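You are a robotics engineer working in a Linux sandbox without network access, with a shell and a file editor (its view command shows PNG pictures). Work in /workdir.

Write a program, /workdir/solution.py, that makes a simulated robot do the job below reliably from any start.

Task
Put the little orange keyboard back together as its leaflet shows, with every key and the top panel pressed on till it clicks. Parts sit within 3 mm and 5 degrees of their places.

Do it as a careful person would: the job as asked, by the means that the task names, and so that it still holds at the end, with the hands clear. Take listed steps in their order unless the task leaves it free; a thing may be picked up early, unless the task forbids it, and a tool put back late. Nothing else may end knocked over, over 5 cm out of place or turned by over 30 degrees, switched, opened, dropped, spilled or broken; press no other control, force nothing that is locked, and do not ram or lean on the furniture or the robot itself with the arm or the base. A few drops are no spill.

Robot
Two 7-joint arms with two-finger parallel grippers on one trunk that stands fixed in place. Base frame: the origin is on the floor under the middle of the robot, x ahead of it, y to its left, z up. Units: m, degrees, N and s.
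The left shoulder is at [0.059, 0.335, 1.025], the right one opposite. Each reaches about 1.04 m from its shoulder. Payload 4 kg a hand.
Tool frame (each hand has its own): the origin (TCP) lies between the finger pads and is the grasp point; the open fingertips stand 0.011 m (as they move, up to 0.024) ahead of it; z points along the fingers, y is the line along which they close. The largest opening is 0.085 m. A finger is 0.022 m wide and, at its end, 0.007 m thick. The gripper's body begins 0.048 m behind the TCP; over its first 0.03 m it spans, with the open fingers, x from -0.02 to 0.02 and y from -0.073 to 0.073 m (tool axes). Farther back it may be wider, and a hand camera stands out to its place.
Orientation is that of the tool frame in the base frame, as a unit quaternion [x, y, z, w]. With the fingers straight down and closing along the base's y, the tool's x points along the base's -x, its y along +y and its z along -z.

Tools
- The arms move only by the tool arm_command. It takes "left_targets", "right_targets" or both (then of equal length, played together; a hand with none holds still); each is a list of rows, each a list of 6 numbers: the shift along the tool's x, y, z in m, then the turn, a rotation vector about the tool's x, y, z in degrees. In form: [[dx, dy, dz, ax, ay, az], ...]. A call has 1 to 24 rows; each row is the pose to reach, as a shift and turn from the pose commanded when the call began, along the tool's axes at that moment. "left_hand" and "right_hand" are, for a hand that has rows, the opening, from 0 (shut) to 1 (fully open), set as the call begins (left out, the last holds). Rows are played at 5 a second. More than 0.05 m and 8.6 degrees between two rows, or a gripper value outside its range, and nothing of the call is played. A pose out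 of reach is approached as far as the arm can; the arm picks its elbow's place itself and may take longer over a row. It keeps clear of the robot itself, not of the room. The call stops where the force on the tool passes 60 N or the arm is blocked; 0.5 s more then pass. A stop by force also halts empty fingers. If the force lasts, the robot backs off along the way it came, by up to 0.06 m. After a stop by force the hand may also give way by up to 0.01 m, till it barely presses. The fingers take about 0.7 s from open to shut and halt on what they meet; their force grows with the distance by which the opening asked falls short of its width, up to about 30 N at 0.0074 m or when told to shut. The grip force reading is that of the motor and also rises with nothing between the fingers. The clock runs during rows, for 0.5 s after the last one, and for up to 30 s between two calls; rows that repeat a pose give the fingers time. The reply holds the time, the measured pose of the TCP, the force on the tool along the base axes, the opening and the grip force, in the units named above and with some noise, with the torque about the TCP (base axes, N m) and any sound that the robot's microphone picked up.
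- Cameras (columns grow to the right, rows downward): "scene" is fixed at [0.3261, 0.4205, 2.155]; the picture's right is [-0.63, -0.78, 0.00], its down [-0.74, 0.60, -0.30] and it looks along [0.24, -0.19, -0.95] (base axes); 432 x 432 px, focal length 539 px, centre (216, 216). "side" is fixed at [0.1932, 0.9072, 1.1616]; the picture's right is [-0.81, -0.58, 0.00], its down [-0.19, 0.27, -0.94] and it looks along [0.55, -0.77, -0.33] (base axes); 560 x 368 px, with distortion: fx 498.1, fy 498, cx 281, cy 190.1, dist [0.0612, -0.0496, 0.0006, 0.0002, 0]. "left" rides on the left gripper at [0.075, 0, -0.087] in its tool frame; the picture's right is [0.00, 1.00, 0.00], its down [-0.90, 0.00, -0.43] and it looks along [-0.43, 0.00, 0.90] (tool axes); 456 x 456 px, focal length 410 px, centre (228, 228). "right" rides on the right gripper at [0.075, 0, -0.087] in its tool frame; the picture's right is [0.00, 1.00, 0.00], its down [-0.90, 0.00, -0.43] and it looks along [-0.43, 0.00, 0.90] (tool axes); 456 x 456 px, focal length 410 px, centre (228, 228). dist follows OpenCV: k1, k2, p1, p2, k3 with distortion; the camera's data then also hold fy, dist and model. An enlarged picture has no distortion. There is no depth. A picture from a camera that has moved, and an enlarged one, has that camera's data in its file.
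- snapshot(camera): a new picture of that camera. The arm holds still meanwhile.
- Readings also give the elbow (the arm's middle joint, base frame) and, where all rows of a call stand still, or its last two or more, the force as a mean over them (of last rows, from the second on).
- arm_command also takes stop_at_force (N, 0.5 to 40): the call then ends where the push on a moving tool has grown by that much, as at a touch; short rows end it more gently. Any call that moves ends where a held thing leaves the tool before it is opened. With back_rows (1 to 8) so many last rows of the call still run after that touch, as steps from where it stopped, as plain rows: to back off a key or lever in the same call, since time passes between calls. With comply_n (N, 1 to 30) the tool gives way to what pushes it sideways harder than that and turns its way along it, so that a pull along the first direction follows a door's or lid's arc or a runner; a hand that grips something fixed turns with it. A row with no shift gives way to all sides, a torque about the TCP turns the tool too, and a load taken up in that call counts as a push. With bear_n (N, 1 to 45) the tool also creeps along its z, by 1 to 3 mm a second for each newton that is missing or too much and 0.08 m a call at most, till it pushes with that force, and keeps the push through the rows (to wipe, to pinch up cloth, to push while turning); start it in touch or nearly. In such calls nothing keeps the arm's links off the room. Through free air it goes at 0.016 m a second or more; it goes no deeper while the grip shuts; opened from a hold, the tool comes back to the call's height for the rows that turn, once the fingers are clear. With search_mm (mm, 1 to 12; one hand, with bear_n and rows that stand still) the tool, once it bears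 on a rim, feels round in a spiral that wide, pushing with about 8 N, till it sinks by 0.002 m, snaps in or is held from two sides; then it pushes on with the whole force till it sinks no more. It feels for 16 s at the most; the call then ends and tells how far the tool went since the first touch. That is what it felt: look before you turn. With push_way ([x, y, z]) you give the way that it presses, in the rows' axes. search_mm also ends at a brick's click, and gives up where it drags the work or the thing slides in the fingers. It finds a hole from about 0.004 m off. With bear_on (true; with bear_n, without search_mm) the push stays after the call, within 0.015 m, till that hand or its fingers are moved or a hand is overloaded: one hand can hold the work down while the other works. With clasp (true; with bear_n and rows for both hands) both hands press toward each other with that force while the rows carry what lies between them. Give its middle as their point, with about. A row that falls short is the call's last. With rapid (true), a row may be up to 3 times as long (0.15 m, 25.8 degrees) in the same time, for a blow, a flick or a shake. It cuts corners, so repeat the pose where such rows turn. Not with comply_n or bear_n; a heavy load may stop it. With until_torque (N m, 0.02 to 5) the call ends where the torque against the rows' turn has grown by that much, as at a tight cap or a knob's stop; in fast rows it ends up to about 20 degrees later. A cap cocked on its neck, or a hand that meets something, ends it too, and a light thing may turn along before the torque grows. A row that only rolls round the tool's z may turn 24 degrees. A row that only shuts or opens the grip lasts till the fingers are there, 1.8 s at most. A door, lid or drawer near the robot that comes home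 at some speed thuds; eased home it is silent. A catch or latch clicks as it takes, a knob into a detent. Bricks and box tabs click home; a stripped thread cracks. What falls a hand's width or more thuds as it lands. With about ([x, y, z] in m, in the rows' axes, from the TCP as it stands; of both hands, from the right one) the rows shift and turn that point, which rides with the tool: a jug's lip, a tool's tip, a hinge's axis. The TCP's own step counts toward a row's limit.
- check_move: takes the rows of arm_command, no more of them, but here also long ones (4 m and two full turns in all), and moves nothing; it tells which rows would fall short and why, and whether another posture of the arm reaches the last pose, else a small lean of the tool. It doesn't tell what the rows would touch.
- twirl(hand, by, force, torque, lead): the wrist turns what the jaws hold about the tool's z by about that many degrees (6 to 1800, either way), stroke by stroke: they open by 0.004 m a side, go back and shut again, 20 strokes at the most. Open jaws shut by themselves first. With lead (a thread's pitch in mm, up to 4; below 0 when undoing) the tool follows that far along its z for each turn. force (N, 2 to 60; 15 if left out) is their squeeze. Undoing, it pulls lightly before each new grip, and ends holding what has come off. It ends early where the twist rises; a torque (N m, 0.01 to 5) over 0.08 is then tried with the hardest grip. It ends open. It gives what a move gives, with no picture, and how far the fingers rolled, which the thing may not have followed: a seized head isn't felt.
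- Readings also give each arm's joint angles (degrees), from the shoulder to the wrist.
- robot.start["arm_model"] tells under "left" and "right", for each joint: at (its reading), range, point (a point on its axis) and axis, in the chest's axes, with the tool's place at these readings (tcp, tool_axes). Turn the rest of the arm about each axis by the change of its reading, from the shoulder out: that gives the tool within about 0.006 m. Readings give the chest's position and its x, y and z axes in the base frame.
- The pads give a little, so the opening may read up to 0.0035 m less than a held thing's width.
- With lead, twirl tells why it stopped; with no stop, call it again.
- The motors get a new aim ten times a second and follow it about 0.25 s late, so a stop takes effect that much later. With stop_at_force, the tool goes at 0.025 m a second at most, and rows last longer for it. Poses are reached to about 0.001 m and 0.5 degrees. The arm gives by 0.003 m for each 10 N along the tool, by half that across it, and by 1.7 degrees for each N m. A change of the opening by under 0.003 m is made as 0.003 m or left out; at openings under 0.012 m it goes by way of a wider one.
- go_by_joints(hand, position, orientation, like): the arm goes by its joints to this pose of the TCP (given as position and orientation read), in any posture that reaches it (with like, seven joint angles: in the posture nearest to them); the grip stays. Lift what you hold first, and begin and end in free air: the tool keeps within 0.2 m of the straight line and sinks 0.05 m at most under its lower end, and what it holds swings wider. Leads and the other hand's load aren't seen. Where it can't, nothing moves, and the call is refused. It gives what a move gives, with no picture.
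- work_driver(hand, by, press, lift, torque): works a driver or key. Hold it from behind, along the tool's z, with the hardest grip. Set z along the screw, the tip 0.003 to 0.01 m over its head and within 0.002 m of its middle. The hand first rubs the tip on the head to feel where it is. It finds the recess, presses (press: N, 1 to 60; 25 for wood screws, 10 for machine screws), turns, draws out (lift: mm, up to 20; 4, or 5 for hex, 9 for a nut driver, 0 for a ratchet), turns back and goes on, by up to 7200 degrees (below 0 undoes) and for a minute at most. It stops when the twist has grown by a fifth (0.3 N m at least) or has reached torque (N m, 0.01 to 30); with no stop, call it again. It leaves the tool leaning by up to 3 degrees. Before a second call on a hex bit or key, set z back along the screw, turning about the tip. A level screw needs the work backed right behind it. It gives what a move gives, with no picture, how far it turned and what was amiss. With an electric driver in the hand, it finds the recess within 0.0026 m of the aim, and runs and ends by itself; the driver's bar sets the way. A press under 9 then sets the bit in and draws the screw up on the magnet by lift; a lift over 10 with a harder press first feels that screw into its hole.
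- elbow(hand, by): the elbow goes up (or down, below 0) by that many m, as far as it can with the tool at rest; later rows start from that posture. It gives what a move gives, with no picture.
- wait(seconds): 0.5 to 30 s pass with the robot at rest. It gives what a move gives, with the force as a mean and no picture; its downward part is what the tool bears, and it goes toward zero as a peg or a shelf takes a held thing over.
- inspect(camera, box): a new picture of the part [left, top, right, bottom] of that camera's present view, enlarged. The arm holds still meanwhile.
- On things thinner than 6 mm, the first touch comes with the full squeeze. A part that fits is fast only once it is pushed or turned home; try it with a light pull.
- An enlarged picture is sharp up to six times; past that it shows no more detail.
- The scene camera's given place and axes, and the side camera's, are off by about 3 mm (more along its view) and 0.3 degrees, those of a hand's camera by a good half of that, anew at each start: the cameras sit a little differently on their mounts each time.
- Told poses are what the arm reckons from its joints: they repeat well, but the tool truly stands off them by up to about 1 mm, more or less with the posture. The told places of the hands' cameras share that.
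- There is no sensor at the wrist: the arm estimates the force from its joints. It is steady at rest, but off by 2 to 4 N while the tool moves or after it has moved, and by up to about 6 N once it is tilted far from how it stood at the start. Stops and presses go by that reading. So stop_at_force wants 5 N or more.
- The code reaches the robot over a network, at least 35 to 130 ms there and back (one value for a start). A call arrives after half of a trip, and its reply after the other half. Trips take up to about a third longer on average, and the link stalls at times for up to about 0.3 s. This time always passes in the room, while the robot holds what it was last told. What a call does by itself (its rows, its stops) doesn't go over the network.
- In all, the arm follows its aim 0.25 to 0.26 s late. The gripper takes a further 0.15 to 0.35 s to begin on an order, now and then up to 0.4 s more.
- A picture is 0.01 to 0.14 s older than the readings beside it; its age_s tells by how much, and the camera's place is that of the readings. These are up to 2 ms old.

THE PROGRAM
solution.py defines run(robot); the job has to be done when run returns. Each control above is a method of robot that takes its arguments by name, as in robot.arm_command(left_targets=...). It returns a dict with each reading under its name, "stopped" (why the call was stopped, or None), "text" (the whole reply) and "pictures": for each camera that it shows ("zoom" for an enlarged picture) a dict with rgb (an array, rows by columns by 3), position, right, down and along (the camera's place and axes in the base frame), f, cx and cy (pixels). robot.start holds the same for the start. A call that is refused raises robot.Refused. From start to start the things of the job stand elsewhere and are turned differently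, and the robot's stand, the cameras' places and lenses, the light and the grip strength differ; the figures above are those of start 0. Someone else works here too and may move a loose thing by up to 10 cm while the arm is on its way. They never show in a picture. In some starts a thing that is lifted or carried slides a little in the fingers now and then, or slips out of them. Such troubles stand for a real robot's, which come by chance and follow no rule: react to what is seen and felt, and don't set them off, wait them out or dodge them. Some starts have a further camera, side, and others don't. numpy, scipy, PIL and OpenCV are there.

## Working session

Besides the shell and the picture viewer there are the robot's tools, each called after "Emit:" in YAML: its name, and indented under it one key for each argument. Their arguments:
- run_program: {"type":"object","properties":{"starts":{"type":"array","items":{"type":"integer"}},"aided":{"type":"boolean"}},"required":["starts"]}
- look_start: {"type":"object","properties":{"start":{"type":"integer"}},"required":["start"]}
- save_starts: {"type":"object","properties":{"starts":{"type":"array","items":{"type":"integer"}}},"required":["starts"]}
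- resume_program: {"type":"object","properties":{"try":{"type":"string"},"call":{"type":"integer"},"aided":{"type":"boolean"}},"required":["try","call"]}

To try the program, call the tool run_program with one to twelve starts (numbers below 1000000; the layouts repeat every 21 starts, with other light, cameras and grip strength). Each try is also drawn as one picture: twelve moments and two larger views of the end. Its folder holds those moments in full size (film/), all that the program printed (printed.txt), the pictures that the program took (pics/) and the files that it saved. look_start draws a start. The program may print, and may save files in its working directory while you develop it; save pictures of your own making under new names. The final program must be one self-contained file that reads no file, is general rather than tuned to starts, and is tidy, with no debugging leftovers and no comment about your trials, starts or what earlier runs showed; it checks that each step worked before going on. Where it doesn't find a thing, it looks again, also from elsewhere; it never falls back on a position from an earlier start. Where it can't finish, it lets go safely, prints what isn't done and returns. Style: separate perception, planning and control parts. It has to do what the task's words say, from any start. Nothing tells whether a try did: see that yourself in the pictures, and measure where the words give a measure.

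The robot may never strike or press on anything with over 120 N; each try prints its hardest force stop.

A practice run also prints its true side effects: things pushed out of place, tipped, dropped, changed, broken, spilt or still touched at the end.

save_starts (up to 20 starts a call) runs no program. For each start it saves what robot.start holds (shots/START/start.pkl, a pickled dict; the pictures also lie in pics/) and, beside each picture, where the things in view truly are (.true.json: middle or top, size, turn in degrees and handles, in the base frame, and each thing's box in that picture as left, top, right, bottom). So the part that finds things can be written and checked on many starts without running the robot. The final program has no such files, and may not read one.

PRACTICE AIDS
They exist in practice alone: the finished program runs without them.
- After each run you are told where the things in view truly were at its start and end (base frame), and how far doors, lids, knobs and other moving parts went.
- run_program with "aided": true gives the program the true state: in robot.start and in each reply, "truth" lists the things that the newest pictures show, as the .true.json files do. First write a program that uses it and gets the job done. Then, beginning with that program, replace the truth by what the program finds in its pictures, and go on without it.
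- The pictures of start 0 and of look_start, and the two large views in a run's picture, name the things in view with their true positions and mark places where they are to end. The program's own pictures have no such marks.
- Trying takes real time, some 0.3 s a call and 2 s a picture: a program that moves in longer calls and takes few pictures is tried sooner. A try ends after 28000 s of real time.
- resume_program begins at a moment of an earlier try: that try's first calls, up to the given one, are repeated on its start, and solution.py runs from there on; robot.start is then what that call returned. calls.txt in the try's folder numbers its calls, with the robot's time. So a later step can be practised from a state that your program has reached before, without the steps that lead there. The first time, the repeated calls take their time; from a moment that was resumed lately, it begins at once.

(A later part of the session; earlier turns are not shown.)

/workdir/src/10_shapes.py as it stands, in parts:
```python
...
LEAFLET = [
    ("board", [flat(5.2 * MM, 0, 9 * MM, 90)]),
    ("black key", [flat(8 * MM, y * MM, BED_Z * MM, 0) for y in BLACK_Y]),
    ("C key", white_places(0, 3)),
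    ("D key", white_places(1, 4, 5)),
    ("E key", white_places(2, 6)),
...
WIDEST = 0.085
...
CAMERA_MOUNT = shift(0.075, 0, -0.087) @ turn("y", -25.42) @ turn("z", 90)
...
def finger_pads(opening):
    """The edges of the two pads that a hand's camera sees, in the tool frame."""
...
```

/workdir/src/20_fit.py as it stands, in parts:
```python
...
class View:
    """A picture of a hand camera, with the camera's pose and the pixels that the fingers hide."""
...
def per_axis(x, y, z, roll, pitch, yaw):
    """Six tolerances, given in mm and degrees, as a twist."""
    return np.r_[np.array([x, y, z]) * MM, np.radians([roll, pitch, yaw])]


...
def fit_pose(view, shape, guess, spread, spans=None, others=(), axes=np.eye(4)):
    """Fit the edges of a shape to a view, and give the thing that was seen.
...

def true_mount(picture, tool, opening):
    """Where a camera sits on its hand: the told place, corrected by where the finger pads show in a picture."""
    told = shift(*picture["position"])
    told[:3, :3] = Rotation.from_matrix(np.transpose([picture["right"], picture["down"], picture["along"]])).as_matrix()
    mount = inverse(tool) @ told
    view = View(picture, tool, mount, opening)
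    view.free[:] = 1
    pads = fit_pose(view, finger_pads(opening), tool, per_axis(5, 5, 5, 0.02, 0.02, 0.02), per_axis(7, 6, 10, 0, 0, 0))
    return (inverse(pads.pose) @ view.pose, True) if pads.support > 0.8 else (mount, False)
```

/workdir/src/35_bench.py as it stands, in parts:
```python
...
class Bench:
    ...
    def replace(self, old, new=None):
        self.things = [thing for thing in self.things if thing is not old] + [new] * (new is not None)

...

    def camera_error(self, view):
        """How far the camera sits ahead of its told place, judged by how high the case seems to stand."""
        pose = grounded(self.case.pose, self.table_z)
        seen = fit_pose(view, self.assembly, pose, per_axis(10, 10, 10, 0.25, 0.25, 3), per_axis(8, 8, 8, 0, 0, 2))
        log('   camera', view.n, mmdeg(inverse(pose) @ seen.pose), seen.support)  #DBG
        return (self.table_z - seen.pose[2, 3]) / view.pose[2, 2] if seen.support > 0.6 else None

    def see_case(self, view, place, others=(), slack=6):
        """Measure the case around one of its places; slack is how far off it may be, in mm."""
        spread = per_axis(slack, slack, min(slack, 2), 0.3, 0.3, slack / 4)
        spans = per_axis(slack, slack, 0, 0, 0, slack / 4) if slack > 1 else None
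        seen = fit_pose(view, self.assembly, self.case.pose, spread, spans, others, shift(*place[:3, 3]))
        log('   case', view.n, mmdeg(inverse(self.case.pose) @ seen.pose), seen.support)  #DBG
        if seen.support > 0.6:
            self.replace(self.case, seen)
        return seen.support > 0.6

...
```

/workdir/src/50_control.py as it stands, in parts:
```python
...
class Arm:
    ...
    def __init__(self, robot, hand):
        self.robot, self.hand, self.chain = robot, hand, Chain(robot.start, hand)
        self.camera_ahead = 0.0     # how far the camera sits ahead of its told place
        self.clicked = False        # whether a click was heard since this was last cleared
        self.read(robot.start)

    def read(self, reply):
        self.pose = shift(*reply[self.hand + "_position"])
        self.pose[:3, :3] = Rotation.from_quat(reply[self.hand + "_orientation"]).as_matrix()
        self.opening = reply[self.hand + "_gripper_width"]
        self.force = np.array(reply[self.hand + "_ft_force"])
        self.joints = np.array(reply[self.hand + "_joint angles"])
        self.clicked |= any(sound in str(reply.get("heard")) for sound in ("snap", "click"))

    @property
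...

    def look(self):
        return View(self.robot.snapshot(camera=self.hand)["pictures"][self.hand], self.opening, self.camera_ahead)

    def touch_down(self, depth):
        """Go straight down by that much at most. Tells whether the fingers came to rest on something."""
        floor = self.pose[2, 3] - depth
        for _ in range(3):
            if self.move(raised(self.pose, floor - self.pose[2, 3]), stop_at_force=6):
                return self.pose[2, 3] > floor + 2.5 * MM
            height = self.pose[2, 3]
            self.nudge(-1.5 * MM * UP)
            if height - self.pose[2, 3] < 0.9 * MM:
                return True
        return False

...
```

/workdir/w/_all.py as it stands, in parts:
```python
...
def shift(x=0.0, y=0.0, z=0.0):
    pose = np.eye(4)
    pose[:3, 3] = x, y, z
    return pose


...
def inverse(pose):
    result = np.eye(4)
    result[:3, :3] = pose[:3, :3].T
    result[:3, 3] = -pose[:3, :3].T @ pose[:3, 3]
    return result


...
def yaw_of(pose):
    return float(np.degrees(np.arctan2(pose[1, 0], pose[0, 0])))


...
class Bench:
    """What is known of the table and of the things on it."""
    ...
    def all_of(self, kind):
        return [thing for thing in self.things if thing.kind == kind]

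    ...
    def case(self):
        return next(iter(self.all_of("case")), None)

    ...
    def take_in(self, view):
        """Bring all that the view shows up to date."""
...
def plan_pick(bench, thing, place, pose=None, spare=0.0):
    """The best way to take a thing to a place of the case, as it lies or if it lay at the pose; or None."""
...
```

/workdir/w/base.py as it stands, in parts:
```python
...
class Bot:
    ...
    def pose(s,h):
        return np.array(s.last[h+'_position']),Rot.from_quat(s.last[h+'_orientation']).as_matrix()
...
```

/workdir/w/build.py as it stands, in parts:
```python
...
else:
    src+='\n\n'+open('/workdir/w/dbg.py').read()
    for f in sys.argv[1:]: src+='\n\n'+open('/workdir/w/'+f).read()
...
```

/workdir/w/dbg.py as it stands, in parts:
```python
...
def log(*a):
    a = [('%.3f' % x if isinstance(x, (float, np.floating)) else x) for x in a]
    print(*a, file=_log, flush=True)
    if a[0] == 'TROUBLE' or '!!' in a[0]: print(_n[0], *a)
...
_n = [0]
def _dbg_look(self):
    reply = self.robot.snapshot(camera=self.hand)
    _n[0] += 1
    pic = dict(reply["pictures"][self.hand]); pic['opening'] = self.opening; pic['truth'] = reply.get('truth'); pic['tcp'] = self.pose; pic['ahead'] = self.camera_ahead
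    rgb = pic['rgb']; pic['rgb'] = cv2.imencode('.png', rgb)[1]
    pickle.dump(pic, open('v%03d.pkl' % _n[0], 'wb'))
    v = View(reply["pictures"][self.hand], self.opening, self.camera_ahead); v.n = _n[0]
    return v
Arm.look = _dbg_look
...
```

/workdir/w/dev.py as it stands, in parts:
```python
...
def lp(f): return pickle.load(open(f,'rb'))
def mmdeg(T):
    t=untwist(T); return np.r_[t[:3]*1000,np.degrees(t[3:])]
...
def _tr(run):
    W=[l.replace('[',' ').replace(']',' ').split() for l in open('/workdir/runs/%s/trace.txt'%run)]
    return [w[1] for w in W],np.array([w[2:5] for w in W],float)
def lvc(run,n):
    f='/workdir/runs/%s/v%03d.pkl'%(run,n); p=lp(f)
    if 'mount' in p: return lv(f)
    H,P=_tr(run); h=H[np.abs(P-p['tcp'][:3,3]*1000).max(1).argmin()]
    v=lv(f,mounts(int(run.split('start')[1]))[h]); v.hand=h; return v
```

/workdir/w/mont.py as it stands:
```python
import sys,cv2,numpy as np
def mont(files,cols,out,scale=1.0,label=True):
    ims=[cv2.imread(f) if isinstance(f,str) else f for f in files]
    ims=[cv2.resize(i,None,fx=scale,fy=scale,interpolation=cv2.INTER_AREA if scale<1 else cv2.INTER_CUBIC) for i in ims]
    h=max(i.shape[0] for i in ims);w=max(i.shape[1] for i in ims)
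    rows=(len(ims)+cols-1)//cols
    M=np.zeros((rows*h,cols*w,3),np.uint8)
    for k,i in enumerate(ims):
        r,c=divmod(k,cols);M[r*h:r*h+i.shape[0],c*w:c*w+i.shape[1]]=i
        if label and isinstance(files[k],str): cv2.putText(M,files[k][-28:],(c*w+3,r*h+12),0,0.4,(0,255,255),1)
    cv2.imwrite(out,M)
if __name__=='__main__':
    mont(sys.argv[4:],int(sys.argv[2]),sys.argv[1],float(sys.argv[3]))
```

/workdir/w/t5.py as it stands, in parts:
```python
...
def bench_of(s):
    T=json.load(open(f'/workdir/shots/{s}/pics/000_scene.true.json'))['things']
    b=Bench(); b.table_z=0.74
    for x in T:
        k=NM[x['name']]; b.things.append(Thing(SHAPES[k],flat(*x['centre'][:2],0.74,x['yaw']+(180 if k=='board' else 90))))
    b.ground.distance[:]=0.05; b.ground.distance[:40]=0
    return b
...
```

```bash
cd /workdir; grep -n "drag\|TROUBLE" runs/022_start5/log.txt | head -60;  grep -n "drag\|TROUBLE" runs/022_start8/log.txt | head -60; python3 w/t5.py
```

```text
58:TROUBLE the black key left the fingers
413:drag case left [[-16. -16.   0.]]
416:     drag [4.1 3.  8.7] [785.42  68.1  777.12]
417:TROUBLE no panel can be taken
418:drag case left [[-16.  -8.   0.]]
421:     drag [5.5 2.7 8. ] [784.05  74.78 777.02]
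422:TROUBLE no panel can be taken
423:drag case left [[-16.  -8.   0.]]
426:     drag [4.2 0.9 7.9] [783.21  73.43 777.14]
427:TROUBLE no panel can be taken
428:drag case left [[-16.   0.   0.]]
431:     drag [6.7 0.6 7.3] [783.11  82.3  777.44]
432:TROUBLE no panel can be taken
433:drag case left [[-16.   0.   0.]]
436:     drag [5.4 1.6 7. ] [783.71  80.99 777.22]
437:TROUBLE no panel can be taken
438:drag case left [[-16.   0.   0.]]
441:     drag [3.6 0.9 6.9] [780.24  80.42 775.82]
442:TROUBLE no panel can be taken
443:drag case left [[-16.   0.   0.]]
446:     drag [3.8 0.6 8.8] [782.84  80.28 777.42]
447:TROUBLE no panel can be taken
448:drag case left [[-16.   0.   0.]]
451:     drag [4.3 0.9 7.1] [782.15  81.21 777.62]
452:TROUBLE no panel can be taken
18:TROUBLE the grip on the board failed
333:TROUBLE the E key has slid too far in the fingers
347:TROUBLE the E key has slid too far in the fingers
361:TROUBLE the E key has slid too far in the fingers
375:TROUBLE the E key has slid too far in the fingers
393:TROUBLE the E key has slid too far in the fingers
450:TROUBLE the end key has slid too far in the fingers
468:TROUBLE the end key has slid too far in the fingers
499:drag case left [[-24.   0.   0.]]
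502:     drag [2.6 1.8 9.5] [788.76 112.77 777.08]
503:drag panel right [[-160.   80.    0.]]
506:     drag [2.4 1.2 8.4] [ 704.02 -136.26  756.98]
0 16 board [0.87 0.38] ('left', -30, np.float64(-0.02), 20.0) keys [2.71 4.64 4.66] case 0.674 5 True panel False ('right', [[-0.0, -20.0], [-100.0, -0.0]]) 0.2s
1 16 board [0.83 0.37] ('left', -20, np.float64(-0.038), np.float64(6.6)) keys [2.03 5.08 5.11] case 0.714 1 True panel False ('right', [[-60.0, 40.0]]) 0.1s
2 16 board [0.86 0.37] ('left', -20, np.float64(-0.02), np.float64(10.2)) keys [4.09 5.36 5.37] case 0.698 3 True panel False ('right', [[-120.0, 40.0]]) 0.1s
3 16 board [0.84 0.32] ('left', -25, np.float64(-0.02), np.float64(9.3)) keys [5.83 6.26 6.4 ] case 0.7 -2 True panel False ('right', [[-100.0, 20.0]]) 0.1s
4 16 board [0.85 0.33] ('left', 25, np.float64(-0.02), np.float64(11.9)) keys [1.69 7.93 8.03] case 0.688 3 True panel False ('right', [[-120.0, 0.0]]) 0.2s
5 16 board [0.86 0.25] ('left', 20, np.float64(-0.02), np.float64(11.1)) keys [2.03 2.03 2.03] case 0.726 -1 False [-24.   0.   0.] panel False ('right', [[-100.0, 60.0]]) 0.3s
6 16 board [0.83 0.37] ('left', -25, np.float64(-0.02), np.float64(12.2)) keys [4.9  5.34 5.64] case 0.679 -7 True panel False ('right', [[-100.0, 0.0]]) 0.1s
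7 16 board [0.83 0.32] ('left', -35, np.float64(-0.02), np.float64(12.1)) keys [3.75 5.11 6.  ] case 0.689 -2 True panel False ('right', [[-100.0, 0.0]]) 0.1s
8 16 board [0.89 0.38] ('left', 30, np.float64(-0.02), np.float64(11.7)) keys [2.03 2.03 5.51] case 0.735 1 False [-24.   0.   0.] panel False ('right', [[-160.0, 80.0]]) 0.3s
9 16 board [0.85 0.36] ('left', -10, np.float64(-0.02), np.float64(15.2)) keys [2.03 4.09 5.15] case 0.694 8 True panel False ('right', [[-100.0, 20.0]]) 0.2s
10 16 board [0.87 0.3 ] ('left', 10, np.float64(-0.02), 20.0) keys [2.03 4.09 4.44] case 0.695 -5 True panel False ('right', [[-0.0, -120.0], [-100.0, -0.0]]) 0.2s
11 16 board [0.86 0.32] ('left', 30, np.float64(-0.02), np.float64(15.7)) keys [2.03 6.75 7.93] case 0.724 -3 False [-16.   0.   0.] panel False ('right', [[-140.0, 0.0]]) 0.2s
12 16 board [0.88 0.35] ('left', -40, np.float64(-0.02), np.float64(13.7)) keys [2.03 4.35 5.95] case 0.719 -5 True panel False ('right', [[-80.0, 0.0]]) 0.2s
13 16 board [0.85 0.24] ('left', 30, np.float64(-0.02), 20.0) keys [2.03 3.89 4.09] case 0.693 -6 True panel False ('right', [[-100.0, 0.0]]) 0.2s
14 16 board [0.84 0.34] ('left', -15, np.float64(-0.02), np.float64(9.6)) keys [-2.22  4.09  4.72] case 0.7 0 True panel False ('right', [[-100.0, 0.0]]) 0.2s
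15 16 board [0.84 0.31] ('left', 20, np.float64(-0.02), np.float64(7.4)) keys [4.37 5.   5.02] case 0.669 -11 True panel False ('right', [[-100.0, 0.0]]) 0.1s
16 16 board [0.93 0.35] ('left', -40, np.float64(-0.02), 20.0) keys [ 2.03  2.03 11.41] case 0.727 4 True panel False ('right', [[-140.0, 0.0]]) 0.2s
17 16 board [0.86 0.37] ('left', -25, np.float64(-0.02), 20.0) keys [4.47 5.82 5.99] case 0.673 4 True panel True ('right', [[-20.0, 0.0]]) 0.1s
18 16 board [0.87 0.3 ] ('left', -40, np.float64(-0.02), 20.0) keys [4.85 5.05 5.34] case 0.695 -6 True panel False ('right', [[-140.0, 0.0]]) 0.1s
19 16 board [0.83 0.37] None keys [3.14 3.14 3.28] case 0.731 -11 True panel False ('right', [[-120.0, 0.0]]) 0.2s
```

```bash
cd /workdir; cat > w/t12.py <<'E'
from t5 import *
b=bench_of(4); print(b.case.pose[:3,3],yaw_of(b.case.pose))
for t in b.all_of('black key'):
    print(t.pose[:3,3],yaw_of(t.pose))
    for pl in LEAFLET[1][1]:
        p=plan_pick(b,t,pl); print('   ',p and (p.hand,p.grip.cost,p.room))
E
cd w; python3 t12.py; cd ..; sed -n 1,12p runs/022_start4/log.txt; sed -n 120,135p runs/022_start4/log.txt; python3 - <<'E'
import sys; sys.path.insert(0,'/workdir/w')
from dev import *
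v=lvc('022_start4',5); b=Bench(); b.table_z=0.74; b.take_in(v)
for t in b.things: print(t.kind,t.pose[:3,3],yaw_of(t.pose),t.support,np.degrees(np.arccos(t.pose[2,2])))
E
```

```text
[0.69 0.08 0.74] 3.0000000000000004
[0.71 0.48 0.74] -4.0
    ('left', 0.0, 0.02)
    ('left', 0.0, 0.02)
    ('left', 0.0, 0.02)
    ('left', 0.0, 0.02)
    ('left', 0.0, 0.02)
[0.6  0.48 0.74] -2.0
    ('left', 0.0, 0.02)
    ('left', 0.0, 0.02)
    ('left', 0.0, 0.02)
    ('left', 0.0, 0.02)
    ('left', 0.0, 0.02)
[ 0.63 -0.28  0.74] -7.0
    ('right', 0.0, np.float64(0.010155068203791527))
    ('right', 0.0, np.float64(0.010155068203791527))
    ('right', 0.0, np.float64(0.010155068203791527))
    ('right', 0.0, np.float64(0.010155068203791527))
    ('right', 0.0, np.float64(0.010155068203791527))
[ 0.75 -0.31  0.74] -6.000000000000001
    ('right', 0.0, 0.02)
    ('right', 0.0, 0.02)
    ('right', 0.0, 0.02)
    ('right', 0.0, 0.02)
    ('right', 0.0, 0.02)
[ 0.62 -0.36  0.74] -15.999999999999996
    ('right', 0.0, np.float64(0.018249249702940284))
    ('right', 0.0, np.float64(0.018249249702940284))
    ('right', 0.0, np.float64(0.018249249702940284))
    ('right', 0.0, np.float64(0.018249249702940284))
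    ('right', 0.0, np.float64(0.018249249702940284))
survey 1 0.740 0.080 ['board', 'black key', 'black key', 'black key', 'black key', 'black key', 'C key', 'C key', 'D key', 'D key', 'D key', 'E key', 'E key', 'end key', 'panel']
survey 2 0.740 0.280 ['black key', 'black key', 'black key', 'black key', 'black key', 'C key', 'C key', 'D key', 'D key', 'D key', 'E key', 'E key', 'panel']
survey 3 0.740 0.480 ['black key', 'black key', 'black key', 'black key', 'black key', 'C key', 'C key', 'D key', 'D key', 'D key', 'E key', 'E key', 'panel']
survey 4 0.740 -0.120 ['black key', 'black key', 'black key', 'black key', 'black key']
survey 5 0.740 -0.320 []
      ! 52.400 None stopped in row 2 (right hand): the force on the tool changed by as muc []
table right 739.611 733.665 [ 0.58 -0.16  0.77]
   camera 6 [ 0.65 -0.53 -1.4   0.08  0.43 -0.14] 0.925
      ! 76.200 None stopped in row 3 (left hand): the force on the tool changed by as much []
table left 739.767 739.611 [0.56 0.22 0.77]
   camera 7 [ 0.04  0.24 -5.54 -0.04  0.44 -0.01] 0.919
take board [854.11 329.35 739.77] -84.582 left cost 1.250 skew 25 [-20.    0.    3.2] room 13.645
   case 51 [ 0.07  0.07  0.19 -0.03  0.04  0.02] 0.882
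   rel [ 0.12  1.28 12.79  0.06  0.03  0.44]
   held 52 [ 0.02 -0.05  0.03  0.1  -0.04  0.02] 0.980
   case 52 [ 0.   -0.09 -0.09 -0.07 -0.06 -0.04] 0.875
   rel [ 0.24  0.51  5.79  0.17  0.08 -0.06]
   case 53 [ 0.32  0.61  0.13  0.2   0.16 -0.03] 0.907
   at place 53 [ 0.93  0.32 -3.46  0.13 -1.16 -0.27] 0.950
      ! 277.900 snap stopped in row 1 (right hand): the force on the tool changed by as muc []
   touch True [0.29 0.2  0.21]
   pressed True [0.29 0.2  0.21]
   case 54 [-0.7  -1.25 -0.78 -0.06  0.12 -0.1 ] 0.914
   at place 54 [-0.25  0.22  0.7   0.1   0.65 -0.18] 0.990
TROUBLE no black key can be taken
TROUBLE no black key can be taken
TROUBLE no black key can be taken
TROUBLE no black key can be taken
D key [ 0.65 -0.23  0.74] 0.7406402834318283 1.0 0.015404476469360863
E key [ 0.72 -0.17  0.74] -5.204614096997403 1.0 0.011594869128713294
black key [ 0.63 -0.28  0.74] -6.651548685728824 0.841814198586465 0.04579980608272353
black key [ 0.76 -0.31  0.74] 173.3827654047566 0.7937469251695667 0.11016120607022103
black key [ 0.62 -0.36  0.74] -15.854305341880542 0.762051840932578 0.01684423647034359
```

```bash
cd /workdir/w; cat > t13.py <<'E'
from dev import *
for run in ('022_start1','022_start8'):
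    H,P=_tr(run); out={'l':[], 'r':[]}
    for f in sorted(glob.glob('/workdir/runs/%s/v*.pkl'%run)):
        p=lp(f); told=shift(*p['position']); told[:3,:3]=Rotation.from_matrix(np.transpose([p['right'],p['down'],p['along']])).as_matrix()
        h=H[np.abs(P-p['tcp'][:3,3]*1000).max(1).argmin()]
        out[h].append(mmdeg(p['tcp']@np.eye(4)@inverse(told@inverse(CAMERA_MOUNT)))[3:].tolist()+mmdeg(inverse(p['tcp'])@told@inverse(CAMERA_MOUNT)).tolist())
    for h in out:
        a=np.array(out[h])[:,3:]; print(run,h,len(a),'mean',a.mean(0),'sd',a.std(0),'max',np.abs(a-np.median(a,0)).max(0))
print(p['position'],p['right'],p.keys())
E
sed -i 's/^from dev import \*/from dev import *\nfrom dev import _tr/' t13.py; python3 t13.py
```

```text
022_start1 l 77 mean [-0.24  0.02 -0.37 -0.01 -0.08  0.05] sd [0.2  0.2  0.19 0.05 0.04 0.04] max [0.56 0.66 0.61 0.12 0.1  0.08]
022_start1 r 91 mean [ 0.59  1.13  0.19 -0.01 -0.08  0.05] sd [0.24 0.21 0.2  0.05 0.05 0.05] max [1.03 0.72 0.69 0.11 0.1  0.13]
022_start8 l 98 mean [-0.11  0.05 -0.32  0.05 -0.07 -0.02] sd [0.21 0.19 0.18 0.05 0.05 0.05] max [0.73 0.62 0.63 0.11 0.15 0.13]
022_start8 r 102 mean [ 0.55 -0.1   0.22  0.05 -0.06 -0.02] sd [0.19 0.17 0.2  0.05 0.05 0.04] max [0.66 0.54 0.53 0.14 0.13 0.12]
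[0.79 0.11 1.  ] [ 0. -1.  0.] dict_keys(['position', 'right', 'down', 'along', 'f', 'cx', 'cy', 'age_s', 'rgb', 'opening', 'truth', 'tcp', 'ahead'])
```

```bash
cd /workdir; cat > w/ed.py <<'E'
def sub(f,a,b):
    f='/workdir/'+f; s=open(f).read(); assert s.count(a)==1,(f,a,s.count(a)); open(f,'w').write(s.replace(a,b))
def cut(f,a,b,new=''):
    "replace from a up to (not including) b"
    f='/workdir/'+f; s=open(f).read(); assert s.count(a)==1,(f,a,s.count(a)); i=s.index(a); j=len(s) if b is None else s.index(b,i+1); open(f,'w').write(s[:i]+new+s[j:])
E
python3 - <<'E'
import sys; sys.path.insert(0,'/workdir/w')
from ed import *
cut('src/20_fit.py','def true_mount',None,'''def told_mount(picture, tool):
    """Where a camera sits on its hand, by the robot's own account."""
    camera = shift(*picture["position"])
    camera[:3, :3] = Rotation.from_matrix(np.transpose([picture["right"], picture["down"], picture["along"]])).as_matrix()
    return inverse(tool) @ camera


def true_mount(picture, tool, opening):
    """Where a camera sits on its hand, judged by where the open finger pads show in a picture; or None."""
    view = View(picture, tool, told_mount(picture, tool), opening)
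    view.free[:] = 1
    pads = fit_pose(view, finger_pads(opening), tool, per_axis(5, 5, 5, 0.02, 0.02, 0.02), per_axis(7, 6, 10, 0, 0, 0))
    return inverse(pads.pose) @ view.pose if pads.support > 0.8 else None
''')
sub('src/50_control.py','''        self.camera_ahead = 0.0     # how far the camera sits ahead of its told place
        self.clicked = False        # whether a click was heard since this was last cleared
        self.read(robot.start)
''','''        self.mount = None       # where the camera truly sits on the hand
        self.sounds = []        # what was heard since this was last cleared
        self.read(robot.start)
        if hand in robot.start["pictures"]:
            self.view(robot.start["pictures"][hand])
''')
sub('src/50_control.py','''        self.clicked |= any(sound in str(reply.get("heard")) for sound in ("snap", "click"))
''','''        self.sounds += [sound for sound in ("snap", "click", "pop") if sound in str(reply.get("heard"))]

    @property
    def clicked(self):
        return "snap" in self.sounds or "click" in self.sounds
''')
cut('src/50_control.py','    def look(self):','    def touch_down','''    def view(self, picture):
        if self.mount is None and self.opening > 0.9 * WIDEST:
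            self.mount = true_mount(picture, self.pose, self.opening)
        return View(picture, self.pose, told_mount(picture, self.pose) if self.mount is None else self.mount, self.opening)

    def look(self):
        return self.view(self.robot.snapshot(camera=self.hand)["pictures"][self.hand])

''')
cut('src/35_bench.py','    def camera_error','    def see_case')
sub('w/dbg.py','''pic['ahead'] = self.camera_ahead
    rgb = pic['rgb']; pic['rgb'] = cv2.imencode('.png', rgb)[1]
    pickle.dump(pic, open('v%03d.pkl' % _n[0], 'wb'))
    v = View(reply["pictures"][self.hand], self.opening, self.camera_ahead); v.n = _n[0]
''','''pic['hand'] = self.hand
    v = self.view(reply["pictures"][self.hand]); v.n = _n[0]; pic['mount'] = inverse(v.tool) @ v.pose
    if self.mount is None: log('   !! no mount', self.hand)
    rgb = pic['rgb']; pic['rgb'] = cv2.imencode('.png', rgb)[1]
    pickle.dump(pic, open('v%03d.pkl' % _n[0], 'wb'))
''')
E
grep -h "heard\|pop" runs/022_start11/log.txt | head; grep -n "pop" -B25 -A25 runs/022_start11/log.txt | cut -c1-150
```

```text
      ! 374.900 pop stopped in row 1 (right hand): the force on the tool changed by as muc []
187-      ! 345.900 None stopped in row 1 (left hand): the force on the tool changed by as much []
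188-   touch True [-0.03  0.23  0.46]
189-     press 14 [-1.4  0.2  8.2] [666.46 192.63 776.39]
190-     press 24 [-3.3  0.7 16. ] [666.53 192.57 776.31]
191-      ! 348.900 snap None []
192-     press 33 [-2.3  0.9 23.4] [666.76 192.71 775.94]
193-   pressed True [-0.33  0.53 -0.14]
194-   case 78 [-0.08  0.09  0.11 -0.03  0.1  -0.03] 0.925
195-   at place 78 [ 0.07 -0.18  0.76 -0.    0.38 -0.18] 1.000
196-take C key [ 701.04 -125.95  740.01] 2.718 right cost 0.000 skew 0 [-46.    0.   10.5] room 17.823
197-   again 79 C key ('C key', array([0.29, 0.66, 0.04, 0.  , 0.02, 0.04]), np.float64(1.0))
198-   between 80 True [-0.2   0.08  0.37  0.06  0.03  0.1 ] [-0.04  0.18 -0.1   0.03 -0.02  0.  ] 1.000
199-   gripped 81 [ 1.64 -0.16  0.31  0.01  0.03  1.02] 1.000
200-   held 82 [ 0.19 -0.04  0.36  0.01  0.28  0.01] 1.000
201-   case 82 [-1.94 -3.76 -1.17 -0.26 -0.46 -0.18] 0.883
202-   rel [ 0.62  2.34 39.49  0.11  0.84  0.4 ]
203-   held 83 [-0.11 -0.07  0.32  0.02  0.12  0.04] 1.000
204-   case 83 [-0.01  0.35  0.08  0.02 -0.13 -0.01] 0.887
205-   rel [-1.17 -0.77 30.56 -0.05  0.46 -0.09]
206-   held 84 [ 0.07  0.05  0.19  0.01  0.13 -0.04] 1.000
207-   case 84 [ 0.17 -0.11  0.57  0.01 -0.03  0.02] 0.906
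208-   rel [-1.95 -0.66 18.53 -0.03  0.56 -0.03]
209-   held 85 [-0.1  -0.03  0.1   0.02 -0.    0.02] 1.000
210-   case 85 [-0.28 -0.11 -0.38 -0.    0.03  0.01] 0.893
211-   rel [ 0.19 -0.88 19.37 -0.11 -0.08  0.12]
212:      ! 374.900 pop stopped in row 1 (right hand): the force on the tool changed by as muc []
213-   held 86 [ 0.18  0.03  0.18  0.02 -4.68 -0.29] 1.000
214-   !! slid 86 C key [ 0.18  0.03  0.18  0.02 -4.68 -0.29] 1.000
215-   case 86 [ 0.11  0.01  0.29  0.01 -0.1   0.03] 0.839
216-   rel [ 0.69 -1.7  20.15 -0.16 -4.84 -0.23]
217-   !! again 2.035 26.085
218-   held 87 [ 0.   -0.03 -0.27  0.   -0.33  0.01] 1.000
219-   case 87 [-0.05 -0.14  0.09 -0.1   0.13  0.  ] 0.877
220-   rel [-1.15 -0.17 19.93  0.61 -0.39  0.07]
221-   held 88 [-0.04  0.12 -0.34 -0.01 -0.08 -0.07] 1.000
222-   case 88 [-0.22 -0.27 -0.12  0.23  0.05  0.16] 0.889
223-   rel [-0.14  0.05  5.09 -0.49 -0.2  -0.01]
224-   case 89 [-0.06 -0.61 -0.27 -0.12  0.33  0.06] 0.912
225-   at place 89 [ 0.81  0.16  5.54 -0.06 -1.26 -0.05] 1.000
226-stray 90 C key [706.56 114.99 759.68] ['C key']
```

```bash
cd /workdir/w; rm -f a.png; cat > t14.py <<'E'
from dev import *
ims=[]
for n in (85,86,88,89):
    v=lvc('022_start11',n); ims.append(cv2.resize(v.rgb[...,::-1].astype(np.uint8),None,fx=1.6,fy=1.6,interpolation=cv2.INTER_CUBIC))
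cv2.imwrite('a.png',np.vstack([np.hstack(ims[:2]),np.hstack(ims[2:])]))
E
python3 t14.py; awk '$1>370 && $1<382' ../runs/022_start11/trace.txt | cut -c1-170; grep -n "37[0-9]\.[0-9]" ../runs/022_start11/calls.txt | cut -c1-260
```

```text
 370.4 r [654 123 835] yaw -3 w 22.4 J [ 68  62  41  69  -6  32 -53] E [ 21   2 122] F [ 0 -2  0] move_held carry set_on_pegs
 371.6 r [652 121 825] yaw -3 w 22.4 J [ 69  63  42  70  -6  31 -55] E [ 20   2 121] F [ 0 -1  1] move_held lower set_on_pegs
 372.7 r [651 121 813] yaw -3 w 22.4 J [ 69  64  42  70  -6  29 -55] E [ 20   2 120] F [-1 -1  1] move_held lower set_on_pegs
 373.5 r [653 120 813] yaw -3 w 22.4 J [ 70  64  42  70  -6  29 -55] E [ 20   3 120] F [-1  0  0] move_held lower set_on_pegs
 374.9 r [652 119 810] yaw -3 w 22.4 J [ 70  65  43  71  -6  28 -56] E [ 20   3 120] F [ 2 -1  0] move_held lower set_on_pegs
 375.9 r [653 120 814] yaw -3 w 22.4 J [ 65  63  38  67  -7  33 -51] E [ 22   1 121] F [0 0 0] move_held lower set_on_pegs
 377.1 r [654 120 800] yaw -2 w 22.4 J [ 65  64  38  66  -7  33 -51] E [ 23   1 120] F [2 2 2] move_held lower set_on_pegs
 378.6 r [654 120 800] yaw -3 w 26.4 J [ 64  64  37  66  -7  34 -51] E [ 23   1 121] F [0 0 0] set_opening let_go set_on_pegs
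 379.5 r [654 120 830] yaw -3 w 26.4 J [ 64  61  37  66  -6  36 -50] E [ 23   0 122] F [0 0 0] let_go set_on_pegs persist
 380.2 r [654 119 849] yaw -3 w 26.4 J [ 64  60  37  65  -6  38 -49] E [ 22   0 123] F [ 1 -1  0] rise_to travel look_down
280:280 370.4 s arm_command
281:281 370.4 s snapshot
282:282 371.6 s arm_command
283:283 371.6 s snapshot
284:284 372.7 s arm_command
285:285 372.7 s snapshot
286:286 373.5 s arm_command
287:287 373.6 s snapshot
288:288 374.9 s arm_command
289:289 374.9 s snapshot
290:290 375.9 s arm_command
291:291 375.9 s snapshot
292:292 377.1 s arm_command
293:293 377.1 s snapshot
294:294 378.6 s arm_command
295:295 379.5 s arm_command
```

View /workdir/w/a.png

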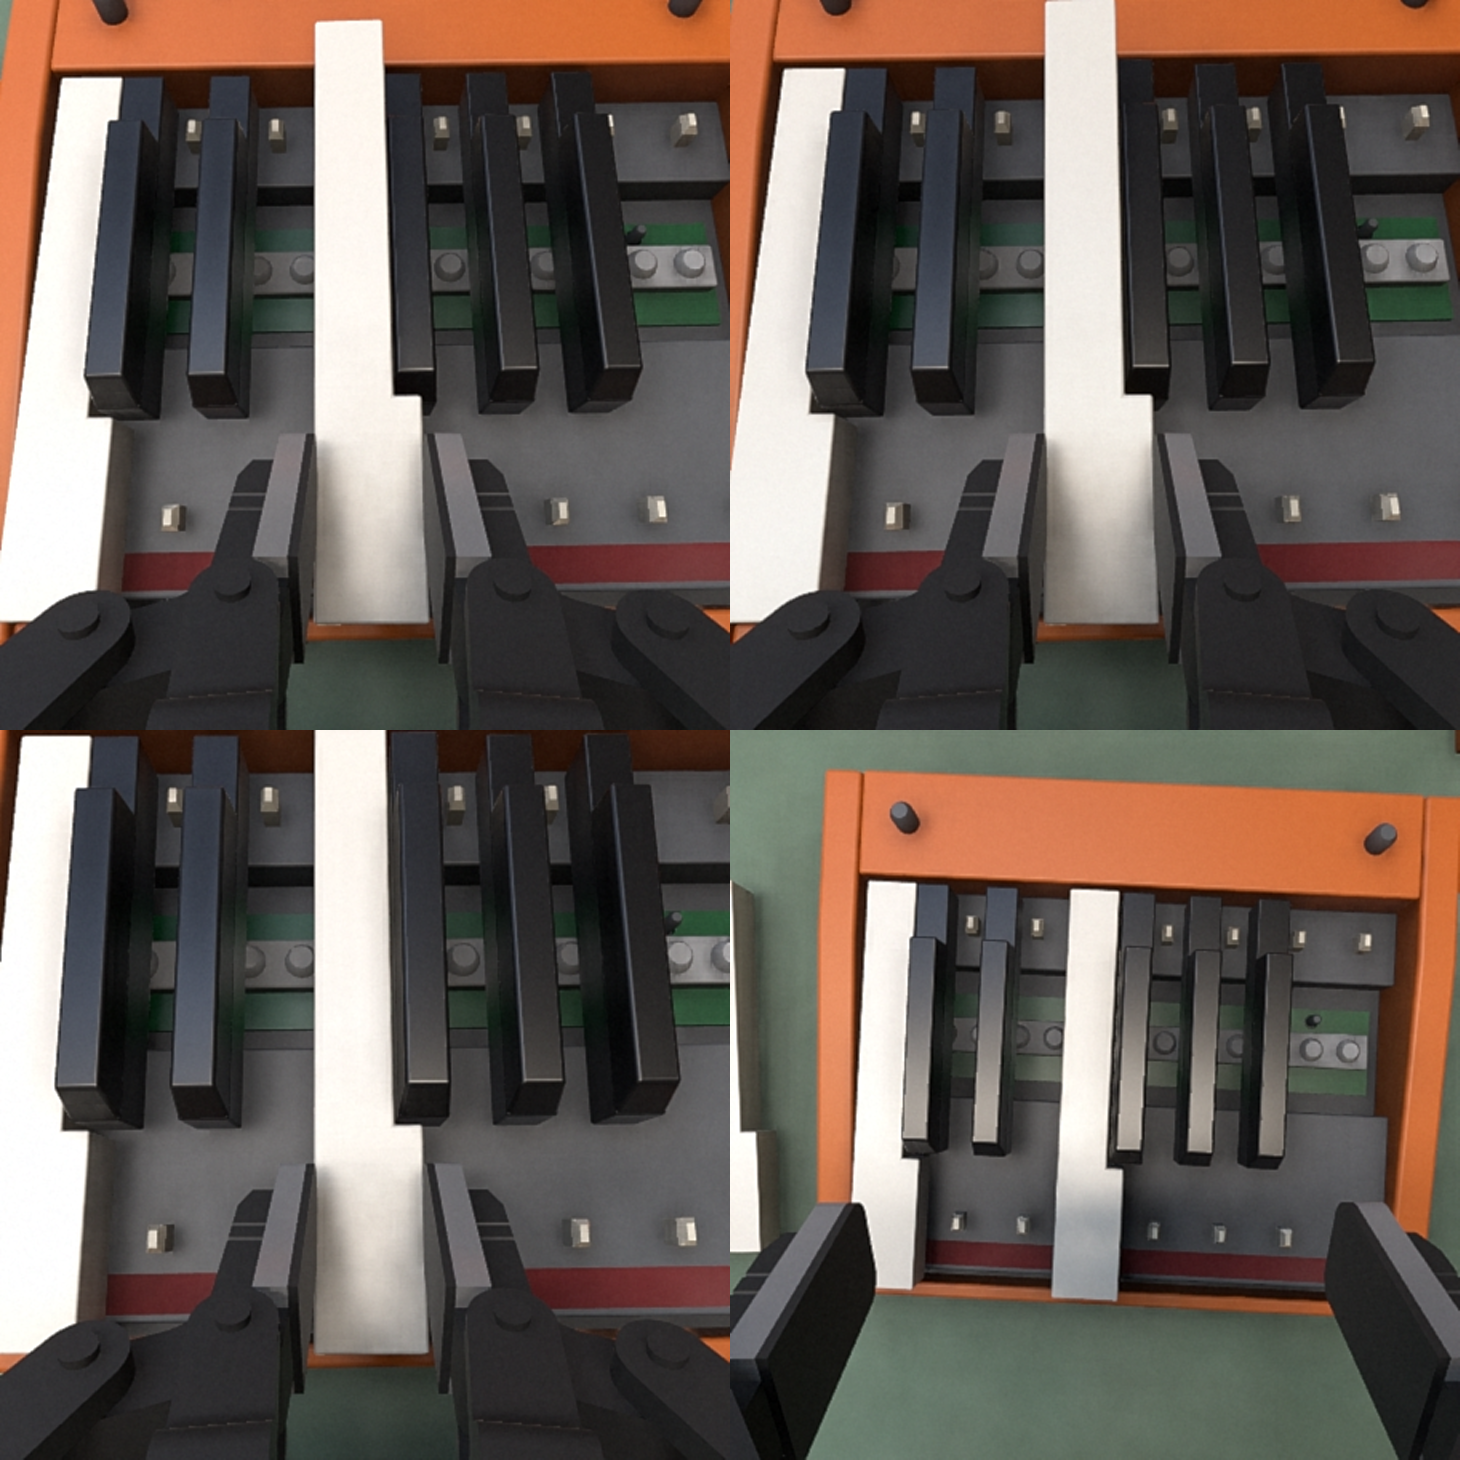

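```bash
cd /workdir; sed -n 318,348p runs/022_start8/log.txt | cut -c1-130;  sed -n 436,470p runs/022_start8/log.txt | cut -c1-130
```

```text
   case 118 [ 0.12  0.03  0.34 -0.01  0.03 -0.02] 0.794
   at place 118 [ 0.15  0.08  0.76 -0.01 -0.01  0.09] 1.000
take E key [ 692.87 -177.15  739.89] -0.271 right cost 0.000 skew 0 [-46.    0.   10.5] room 20.000
   again 119 E key ('E key', array([ 0.14,  0.18,  0.92, -0.  ,  0.03, -0.07]), np.float64(1.0))
   between 120 True [-0.46 -1.05 -0.01  0.1  -0.01  0.06] [-0.13  0.11 -0.01 -0.03  0.05  0.04] 1.000
   gripped 121 [-0.35  1.64  0.8  -0.03  0.08 -1.42] 0.935
   held 122 [ 0.11  0.12  1.09 -0.01  0.62 -0.06] 0.935
   case 122 [ 0.51  3.22 -0.05 -0.08 -0.41  0.03] 0.831
   rel [ 0.55 -3.41 40.01  0.14  1.16 -0.09]
   held 123 [ 0.33  0.01  0.88 -0.01  0.65 -0.  ] 0.935
   case 123 [ 0.13 -0.2  -0.17 -0.02 -0.32 -0.11] 0.888
   rel [ 0.9  -0.46 30.27 -0.17  1.13  0.47]
   held 124 [-0.1  -0.    0.6  -0.01  0.27 -0.01] 0.911
   case 124 [ 0.07 -0.   -0.06  0.03 -0.08  0.01] 0.883
   rel [ 0.11  0.57 19.6   0.14  0.21 -0.06]
TROUBLE the E key has slid too far in the fingers
      ! 597.100 None stopped in row 1 (right hand): the force on the tool changed by as muc []
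stray 125 E key [ 692.94 -174.95  740.97] []
take E key [ 693.73 -175.14  741.01] -1.508 right cost 0.000 skew 0 [-46.    0.   10.5] room 20.000
   again 126 E key ('E key', array([-0.18, -0.31, -0.34, -0.01,  0.03, -0.07]), np.float64(1.0))
   between 127 True [-0.17 -0.28 -0.28  0.03 -0.02  0.14] [-0.05  0.2   0.04 -0.04  0.04  0.05] 1.000
   gripped 128 [ 0.17  1.16  1.07 -0.01 -0.01 -1.97] 1.000
   held 129 [ 0.02  0.09  0.52 -0.01  0.26 -0.01] 1.000
   case 129 [ 0.06  0.35 -0.06 -0.02  0.09 -0.03] 0.852
   rel [ 1.2  -0.17 39.31 -0.11  0.48 -0.24]
   held 130 [ 0.81  0.16  5.37  0.02  3.19 -0.13] 1.000
   !! slid 130 E key [ 0.81  0.16  5.37  0.02  3.19 -0.13] 1.000
   case 130 [-0.05 -0.19 -0.05 -0.03 -0.09 -0.02] 0.882
   rel [ 1.04 -0.89 32.7   0.13  3.33 -0.36]
TROUBLE the E key has slid too far in the fingers
      ! 622.200 None stopped in row 1 (right hand): the force on the tool changed by as muc []
   between 163 True [-0.91  0.39  0.4  -0.25  0.49 -0.01] [ 0.06 -0.51 -0.28  0.01  0.37  0.05] 1.000
   gripped 164 [ 0.65 -0.32  0.75  0.    0.35  0.25] 1.000
   held 165 [ 0.1  -0.2   1.07  0.02  0.65  0.1 ] 1.000
   case 165 [-0.73 -3.25  0.1  -0.02 -0.25  0.12] 0.759
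   rel [ 1.27  3.31 40.17  0.19  0.91  0.59]
   held 166 [ 0.08  0.04  0.33  0.01  0.24 -0.02] 1.000
   case 166 [ 0.19  0.38 -0.07 -0.02 -0.29 -0.08] 0.815
   rel [-0.28  0.13 30.48 -0.06  0.86 -0.23]
   held 167 [-0.02 -0.04  0.4   0.02  0.18 -0.01] 1.000
   case 167 [ 0.11 -0.16 -0.08  0.05 -0.16 -0.01] 0.836
   rel [ 0.05 -0.04 19.57  0.26  0.55  0.34]
   held 168 [ 0.13  0.1   0.82 -0.    0.5  -0.04] 1.000
   case 168 [-0.35  0.    0.07  0.02  0.16  0.04] 0.816
   rel [-0.09 -0.38  9.52  0.01  0.08 -0.2 ]
TROUBLE the end key has slid too far in the fingers
stray 169 end key [742.47 297.71 740.4 ] []
take end key [741.32 297.9  741.16] 2.966 left cost 0.000 skew 0 [-46.    0.   10.5] room 17.343
   again 170 end key ('end key', array([-0.2 , -0.01, -0.48,  0.  ,  0.1 ,  0.03]), np.float64(1.0))
   between 171 True [ 0.2  -0.58 -0.1   0.35  0.13 -0.29] [ 0.48 -0.36  0.33  0.    0.3   0.06] 1.000
   gripped 172 [ 0.5  -1.2   0.32 -0.    0.33 -0.74] 1.000
   held 173 [ 0.05 -0.08 -0.04  0.01  0.1   0.03] 1.000
   case 173 [ 0.33  0.03 -0.34 -0.04 -0.01 -0.06] 0.798
   rel [-1.98 -0.05 40.28  0.07  0.34  0.05]
   held 174 [ 0.11 -0.06  0.99  0.    0.52 -0.01] 1.000
   case 174 [ 0.15 -0.07  0.23  0.05 -0.17 -0.02] 0.790
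   rel [ 0.35  0.67 30.21 -0.01  1.06  0.1 ]
   held 175 [ 0.04 -0.03  0.43  0.    0.24  0.01] 1.000
   case 175 [-0.14  0.16  0.11 -0.01  0.11 -0.01] 0.796
   rel [-1.12 -0.01 19.67  0.05 -0.12  0.12]
   held 176 [ 0.04  0.15  1.29 -0.    0.91 -0.01] 1.000
   case 176 [-0.21 -0.28  0.21  0.06  0.16  0.12] 0.800
   rel [-0.14 -0.66  8.52 -0.16  0.67 -0.31]
TROUBLE the end key has slid too far in the fingers
      ! 794.100 None stopped in row 1 (left hand): the force on the tool changed by as much []
stray 177 end key [741.76 297.64 740.82] []
```

```bash
cd /workdir; cat runs/*/log.txt | grep "^      ! " | awk '{print $3}' | sort | uniq -c; grep -h "^   rel\|^take" runs/022_start1/log.txt runs/022_start8/log.txt | awk '/^take/{k=$2; if(last)print lk,last; last=""; next}{last=$0; lk=k}' | cut -c1-90; grep -n "board" -A14 runs/022_start8/log.txt | sed -n 20,50p | cut -c1-150
```

```text
    118 None
      2 pop
     80 snap
board    rel [-0.41 -0.4   0.89 -0.36  0.18 -0.  ]
black    rel [ 0.3  -0.14  6.71  0.1  -0.1  -0.08]
black    rel [ 0.43 -0.1   7.5   0.34  0.4   0.32]
black    rel [-0.97 -1.64  9.95  0.16  0.65 -0.16]
black    rel [ 0.1  -0.28  6.4   0.21 -0.13  0.11]
black    rel [ 0.15  0.27  5.64  0.36 -0.02  0.39]
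black    rel [-0.09  0.05  5.97  0.23  0.03  0.  ]
C    rel [ 0.34 -0.19  5.97  0.11 -0.52 -0.2 ]
C    rel [ 0.26 -0.3   2.98  0.12  0.01 -0.08]
D    rel [ 0.45 -0.34  6.22  0.32 -0.68 -0.14]
D    rel [ 0.12 -1.16 24.73  0.3  -3.42 -0.47]
D    rel [ 0.37  0.02  6.72  0.06 -0.3   0.34]
D    rel [-0.32  0.2   5.32 -0.28 -0.14  0.18]
E    rel [-0.03 -0.05  5.76  0.06 -0.03 -0.29]
E    rel [ 0.5  -0.26  6.04  0.06  0.12  0.12]
end    rel [0.45 0.16 7.1  0.05 0.09 0.19]
panel    rel [-0.84  0.65  4.86 -0.44 -0.12  0.13]
board    rel [-0.28 -0.37  1.74 -0.14  0.03  0.03]
black    rel [-0.24  0.16  6.04 -0.19 -0.44  0.22]
black    rel [ 0.26 -0.21  6.37 -0.13 -0.09  0.14]
black    rel [ 0.15  0.21  5.9   0.19 -0.17 -0.34]
black    rel [ 0.37  0.23  5.65  0.13 -0.13  0.19]
black    rel [ 0.18  0.22  5.71 -0.2  -0.42  0.11]
C    rel [ 0.41 -0.09  5.23 -0.04 -0.06  0.08]
C    rel [ 0.24  0.12  4.37  0.09 -0.24 -0.14]
D    rel [ 0.49  0.37  6.46 -0.14 -0.14 -0.1 ]
D    rel [ 0.51  0.15  6.29  0.1   0.2  -0.07]
D    rel [ 0.38 -0.04  6.5  -0.09 -0.02  0.21]
E    rel [-0.04 -0.08  6.98 -0.24 -0.37  0.03]
E    rel [ 0.11  0.57 19.6   0.14  0.21 -0.06]
E    rel [ 1.04 -0.89 32.7   0.13  3.33 -0.36]
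E    rel [ 1.48 -0.16 31.95  0.17  2.26 -0.11]
E    rel [ 1.01 -0.82 31.31  0.14  2.01 -0.08]
E    rel [-0.52  0.76 20.04 -0.13  2.69  0.15]
E    rel [-0.93  0.58 19.45  0.03 -0.14 -0.29]
end    rel [-0.09 -0.38  9.52  0.01  0.08 -0.2 ]
end    rel [-0.14 -0.66  8.52 -0.16  0.67 -0.31]
end    rel [-0.02  0.39  7.93 -0.14 -0.37  0.35]
20:   again 13 board ('board', array([-0.23,  0.31, -0.12,  0.01, -0.05,  0.09]), np.float64(0.98))
21-   between 14 True [ 0.93  0.15 -0.24 -0.02  0.23 -0.12] [ 0.29 -0.48  0.69 -0.01  0.14 -0.  ] 0.977
22-   gripped 15 [-0.03 -0.17 -0.65  0.01  0.09  1.08] 0.916
23-   held 16 [-0.04 -0.    0.21 -0.01  0.13 -0.06] 0.950
24-   case 16 [ 0.93  0.21  0.27  0.22  0.11 -0.02] 0.945
25-   rel [ 0.68 -0.07 49.83  0.16 -0.    0.  ]
26-   held 17 [ 0.02 -0.02 -0.1   0.01 -0.19 -0.03] 0.968
27-   case 17 [-0.33 -0.19  0.12 -0.1  -0.42  0.04] 0.959
28-   rel [-0.41  0.57 12.43 -0.23 -0.09 -0.02]
29-   held 18 [ 0.03 -0.02 -0.06 -0.01 -0.29 -0.16] 0.973
30-   case 18 [ 0.06  0.06 -0.31 -0.02  0.13  0.05] 0.946
31-   rel [-0.28 -0.37  1.74 -0.14  0.03  0.03]
32-   case 19 [-0.35 -1.06  0.11  0.08  0.66 -0.11] 0.858
33-   at place 19 [ 0.42  0.23 -0.49 -0.13 -0.16 -0.04] 0.986
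34-take black key [785.39 347.39 740.92] -10.305 left cost 0.000 skew 0 [-28.   0.  14.] room 14.710
```

```bash
cd /workdir; sed -n 10,20p runs/022_start8/log.txt | cut -c1-150; sed -n 10,22p runs/022_start11/log.txt | cut -c1-150; cd w; rm -f a.png; cat > t14.py <<'E'
from dev import *
ims=[]
for r,n in (('022_start8',10),('022_start8',11),('022_start8',14),('022_start8',15),('022_start11',9),('022_start11',10)):
    v=lvc(r,n); ims.append(v.rgb[...,::-1].astype(np.uint8))
cv2.imwrite('a.png',np.vstack([np.hstack(ims[0::2]),np.hstack(ims[1::2])]))
E
python3 t14.py; grep -n "set_opening take" -B2 ../runs/022_start8/trace.txt | head -7 | cut -c1-150
```

```text
      ! 79.200 None stopped in row 3 (left hand): the force on the tool changed by as much []
table left 739.893 739.793 [0.62 0.26 0.77]
   camera 8 [ 0.25 -0.83  2.17  0.12  0.37 -0.02] 0.826
take board [889.81 382.42 739.89] -77.262 left cost 1.500 skew 30 [-20.    0.    3.2] room 11.745
   again 9 board ('board', array([ 0.04, -0.23,  0.02,  0.02,  0.02,  0.1 ]), np.float64(0.97))
   between 10 True [ 0.6   0.41 -0.42 -0.19 -0.03  0.12] [ 0.23 -0.32  0.68 -0.05  0.2   0.05] 0.965
   gripped 11 [ 0.31 -2.02  0.43  0.02 -0.04  0.94] 0.189
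stray 12 board [889.6  382.33 739.91] []
TROUBLE the grip on the board failed
take board [897.74 385.49 740.  ] -57.450 left cost 0.500 skew 10 [-20.    0.    3.2] room 11.418
   again 13 board ('board', array([-0.23,  0.31, -0.12,  0.01, -0.05,  0.09]), np.float64(0.98))
table left 740.011 739.625 [0.6  0.22 0.77]
   camera 7 [ 0.66 -0.28 -2.06 -0.1   0.43 -0.07] 0.894
take board [858.97 324.52 740.01] -86.615 left cost 1.750 skew -35 [-20.    0.    3.2] room 18.793
   again 8 board ('board', array([ 0.74, -0.64,  0.45, -0.03, -0.01,  0.03]), np.float64(0.98))
   between 9 True [-0.13 -0.52  0.29  0.09 -0.07 -0.  ] [-0.28 -0.1   0.42 -0.12 -0.08 -0.02] 0.945
   gripped 10 [-5.41  3.44 -1.59 -0.04  0.05  0.32] 0.142
stray 11 board [858.37 323.74 740.46] []
TROUBLE the grip on the board failed
take board [867.08 322.76 740.01] 69.916 left cost 0.750 skew -15 [-20.    0.    3.2] room 16.418
   again 12 board ('board', array([-0.63,  0.26,  0.62,  0.  ,  0.01,  0.01]), np.float64(0.95))
   between 13 True [-0.12  0.01 -0.13  0.02  0.06  0.03] [0.47 0.24 0.39 0.02 0.05 0.02] 0.965
   gripped 14 [ 0.32 -0.    0.39 -0.02  0.03 -1.27] 0.915
   held 15 [-0.07  0.03  0.34 -0.02  0.17  0.27] 0.972
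38-  97.1 l [880 408 798] yaw -47 w 35.7 J [-17  78  11  29 -59  64  88] E [ 45  46 111] F [-1  2  0] take persist
39-  98.9 l [879 408 769] yaw -47 w 35.7 J [-18  81  10  29 -59  62  90] E [ 45  46 109] F [0 2 0] take persist
40: 100.3 l [880 408 773] yaw -47 w 13.6 J [-18  80  10  29 -59  63  90] E [ 45  46 109] F [-1  1  2] set_opening take persist
--
48- 118.9 l [881 410 797] yaw -47 w 26.9 J [-17  79  13  27 -60  66  88] E [ 45  46 110] F [-2  1  2] take persist
49- 120.6 l [881 409 769] yaw -47 w 26.9 J [-17  81  12  28 -61  63  90] E [ 46  46 109] F [-2  2  0] take persist
50: 122.1 l [881 409 769] yaw -47 w 13.1 J [-17  81  12  28 -61  63  90] E [ 46  46 109] F [-2  2  0] set_opening take persist
```

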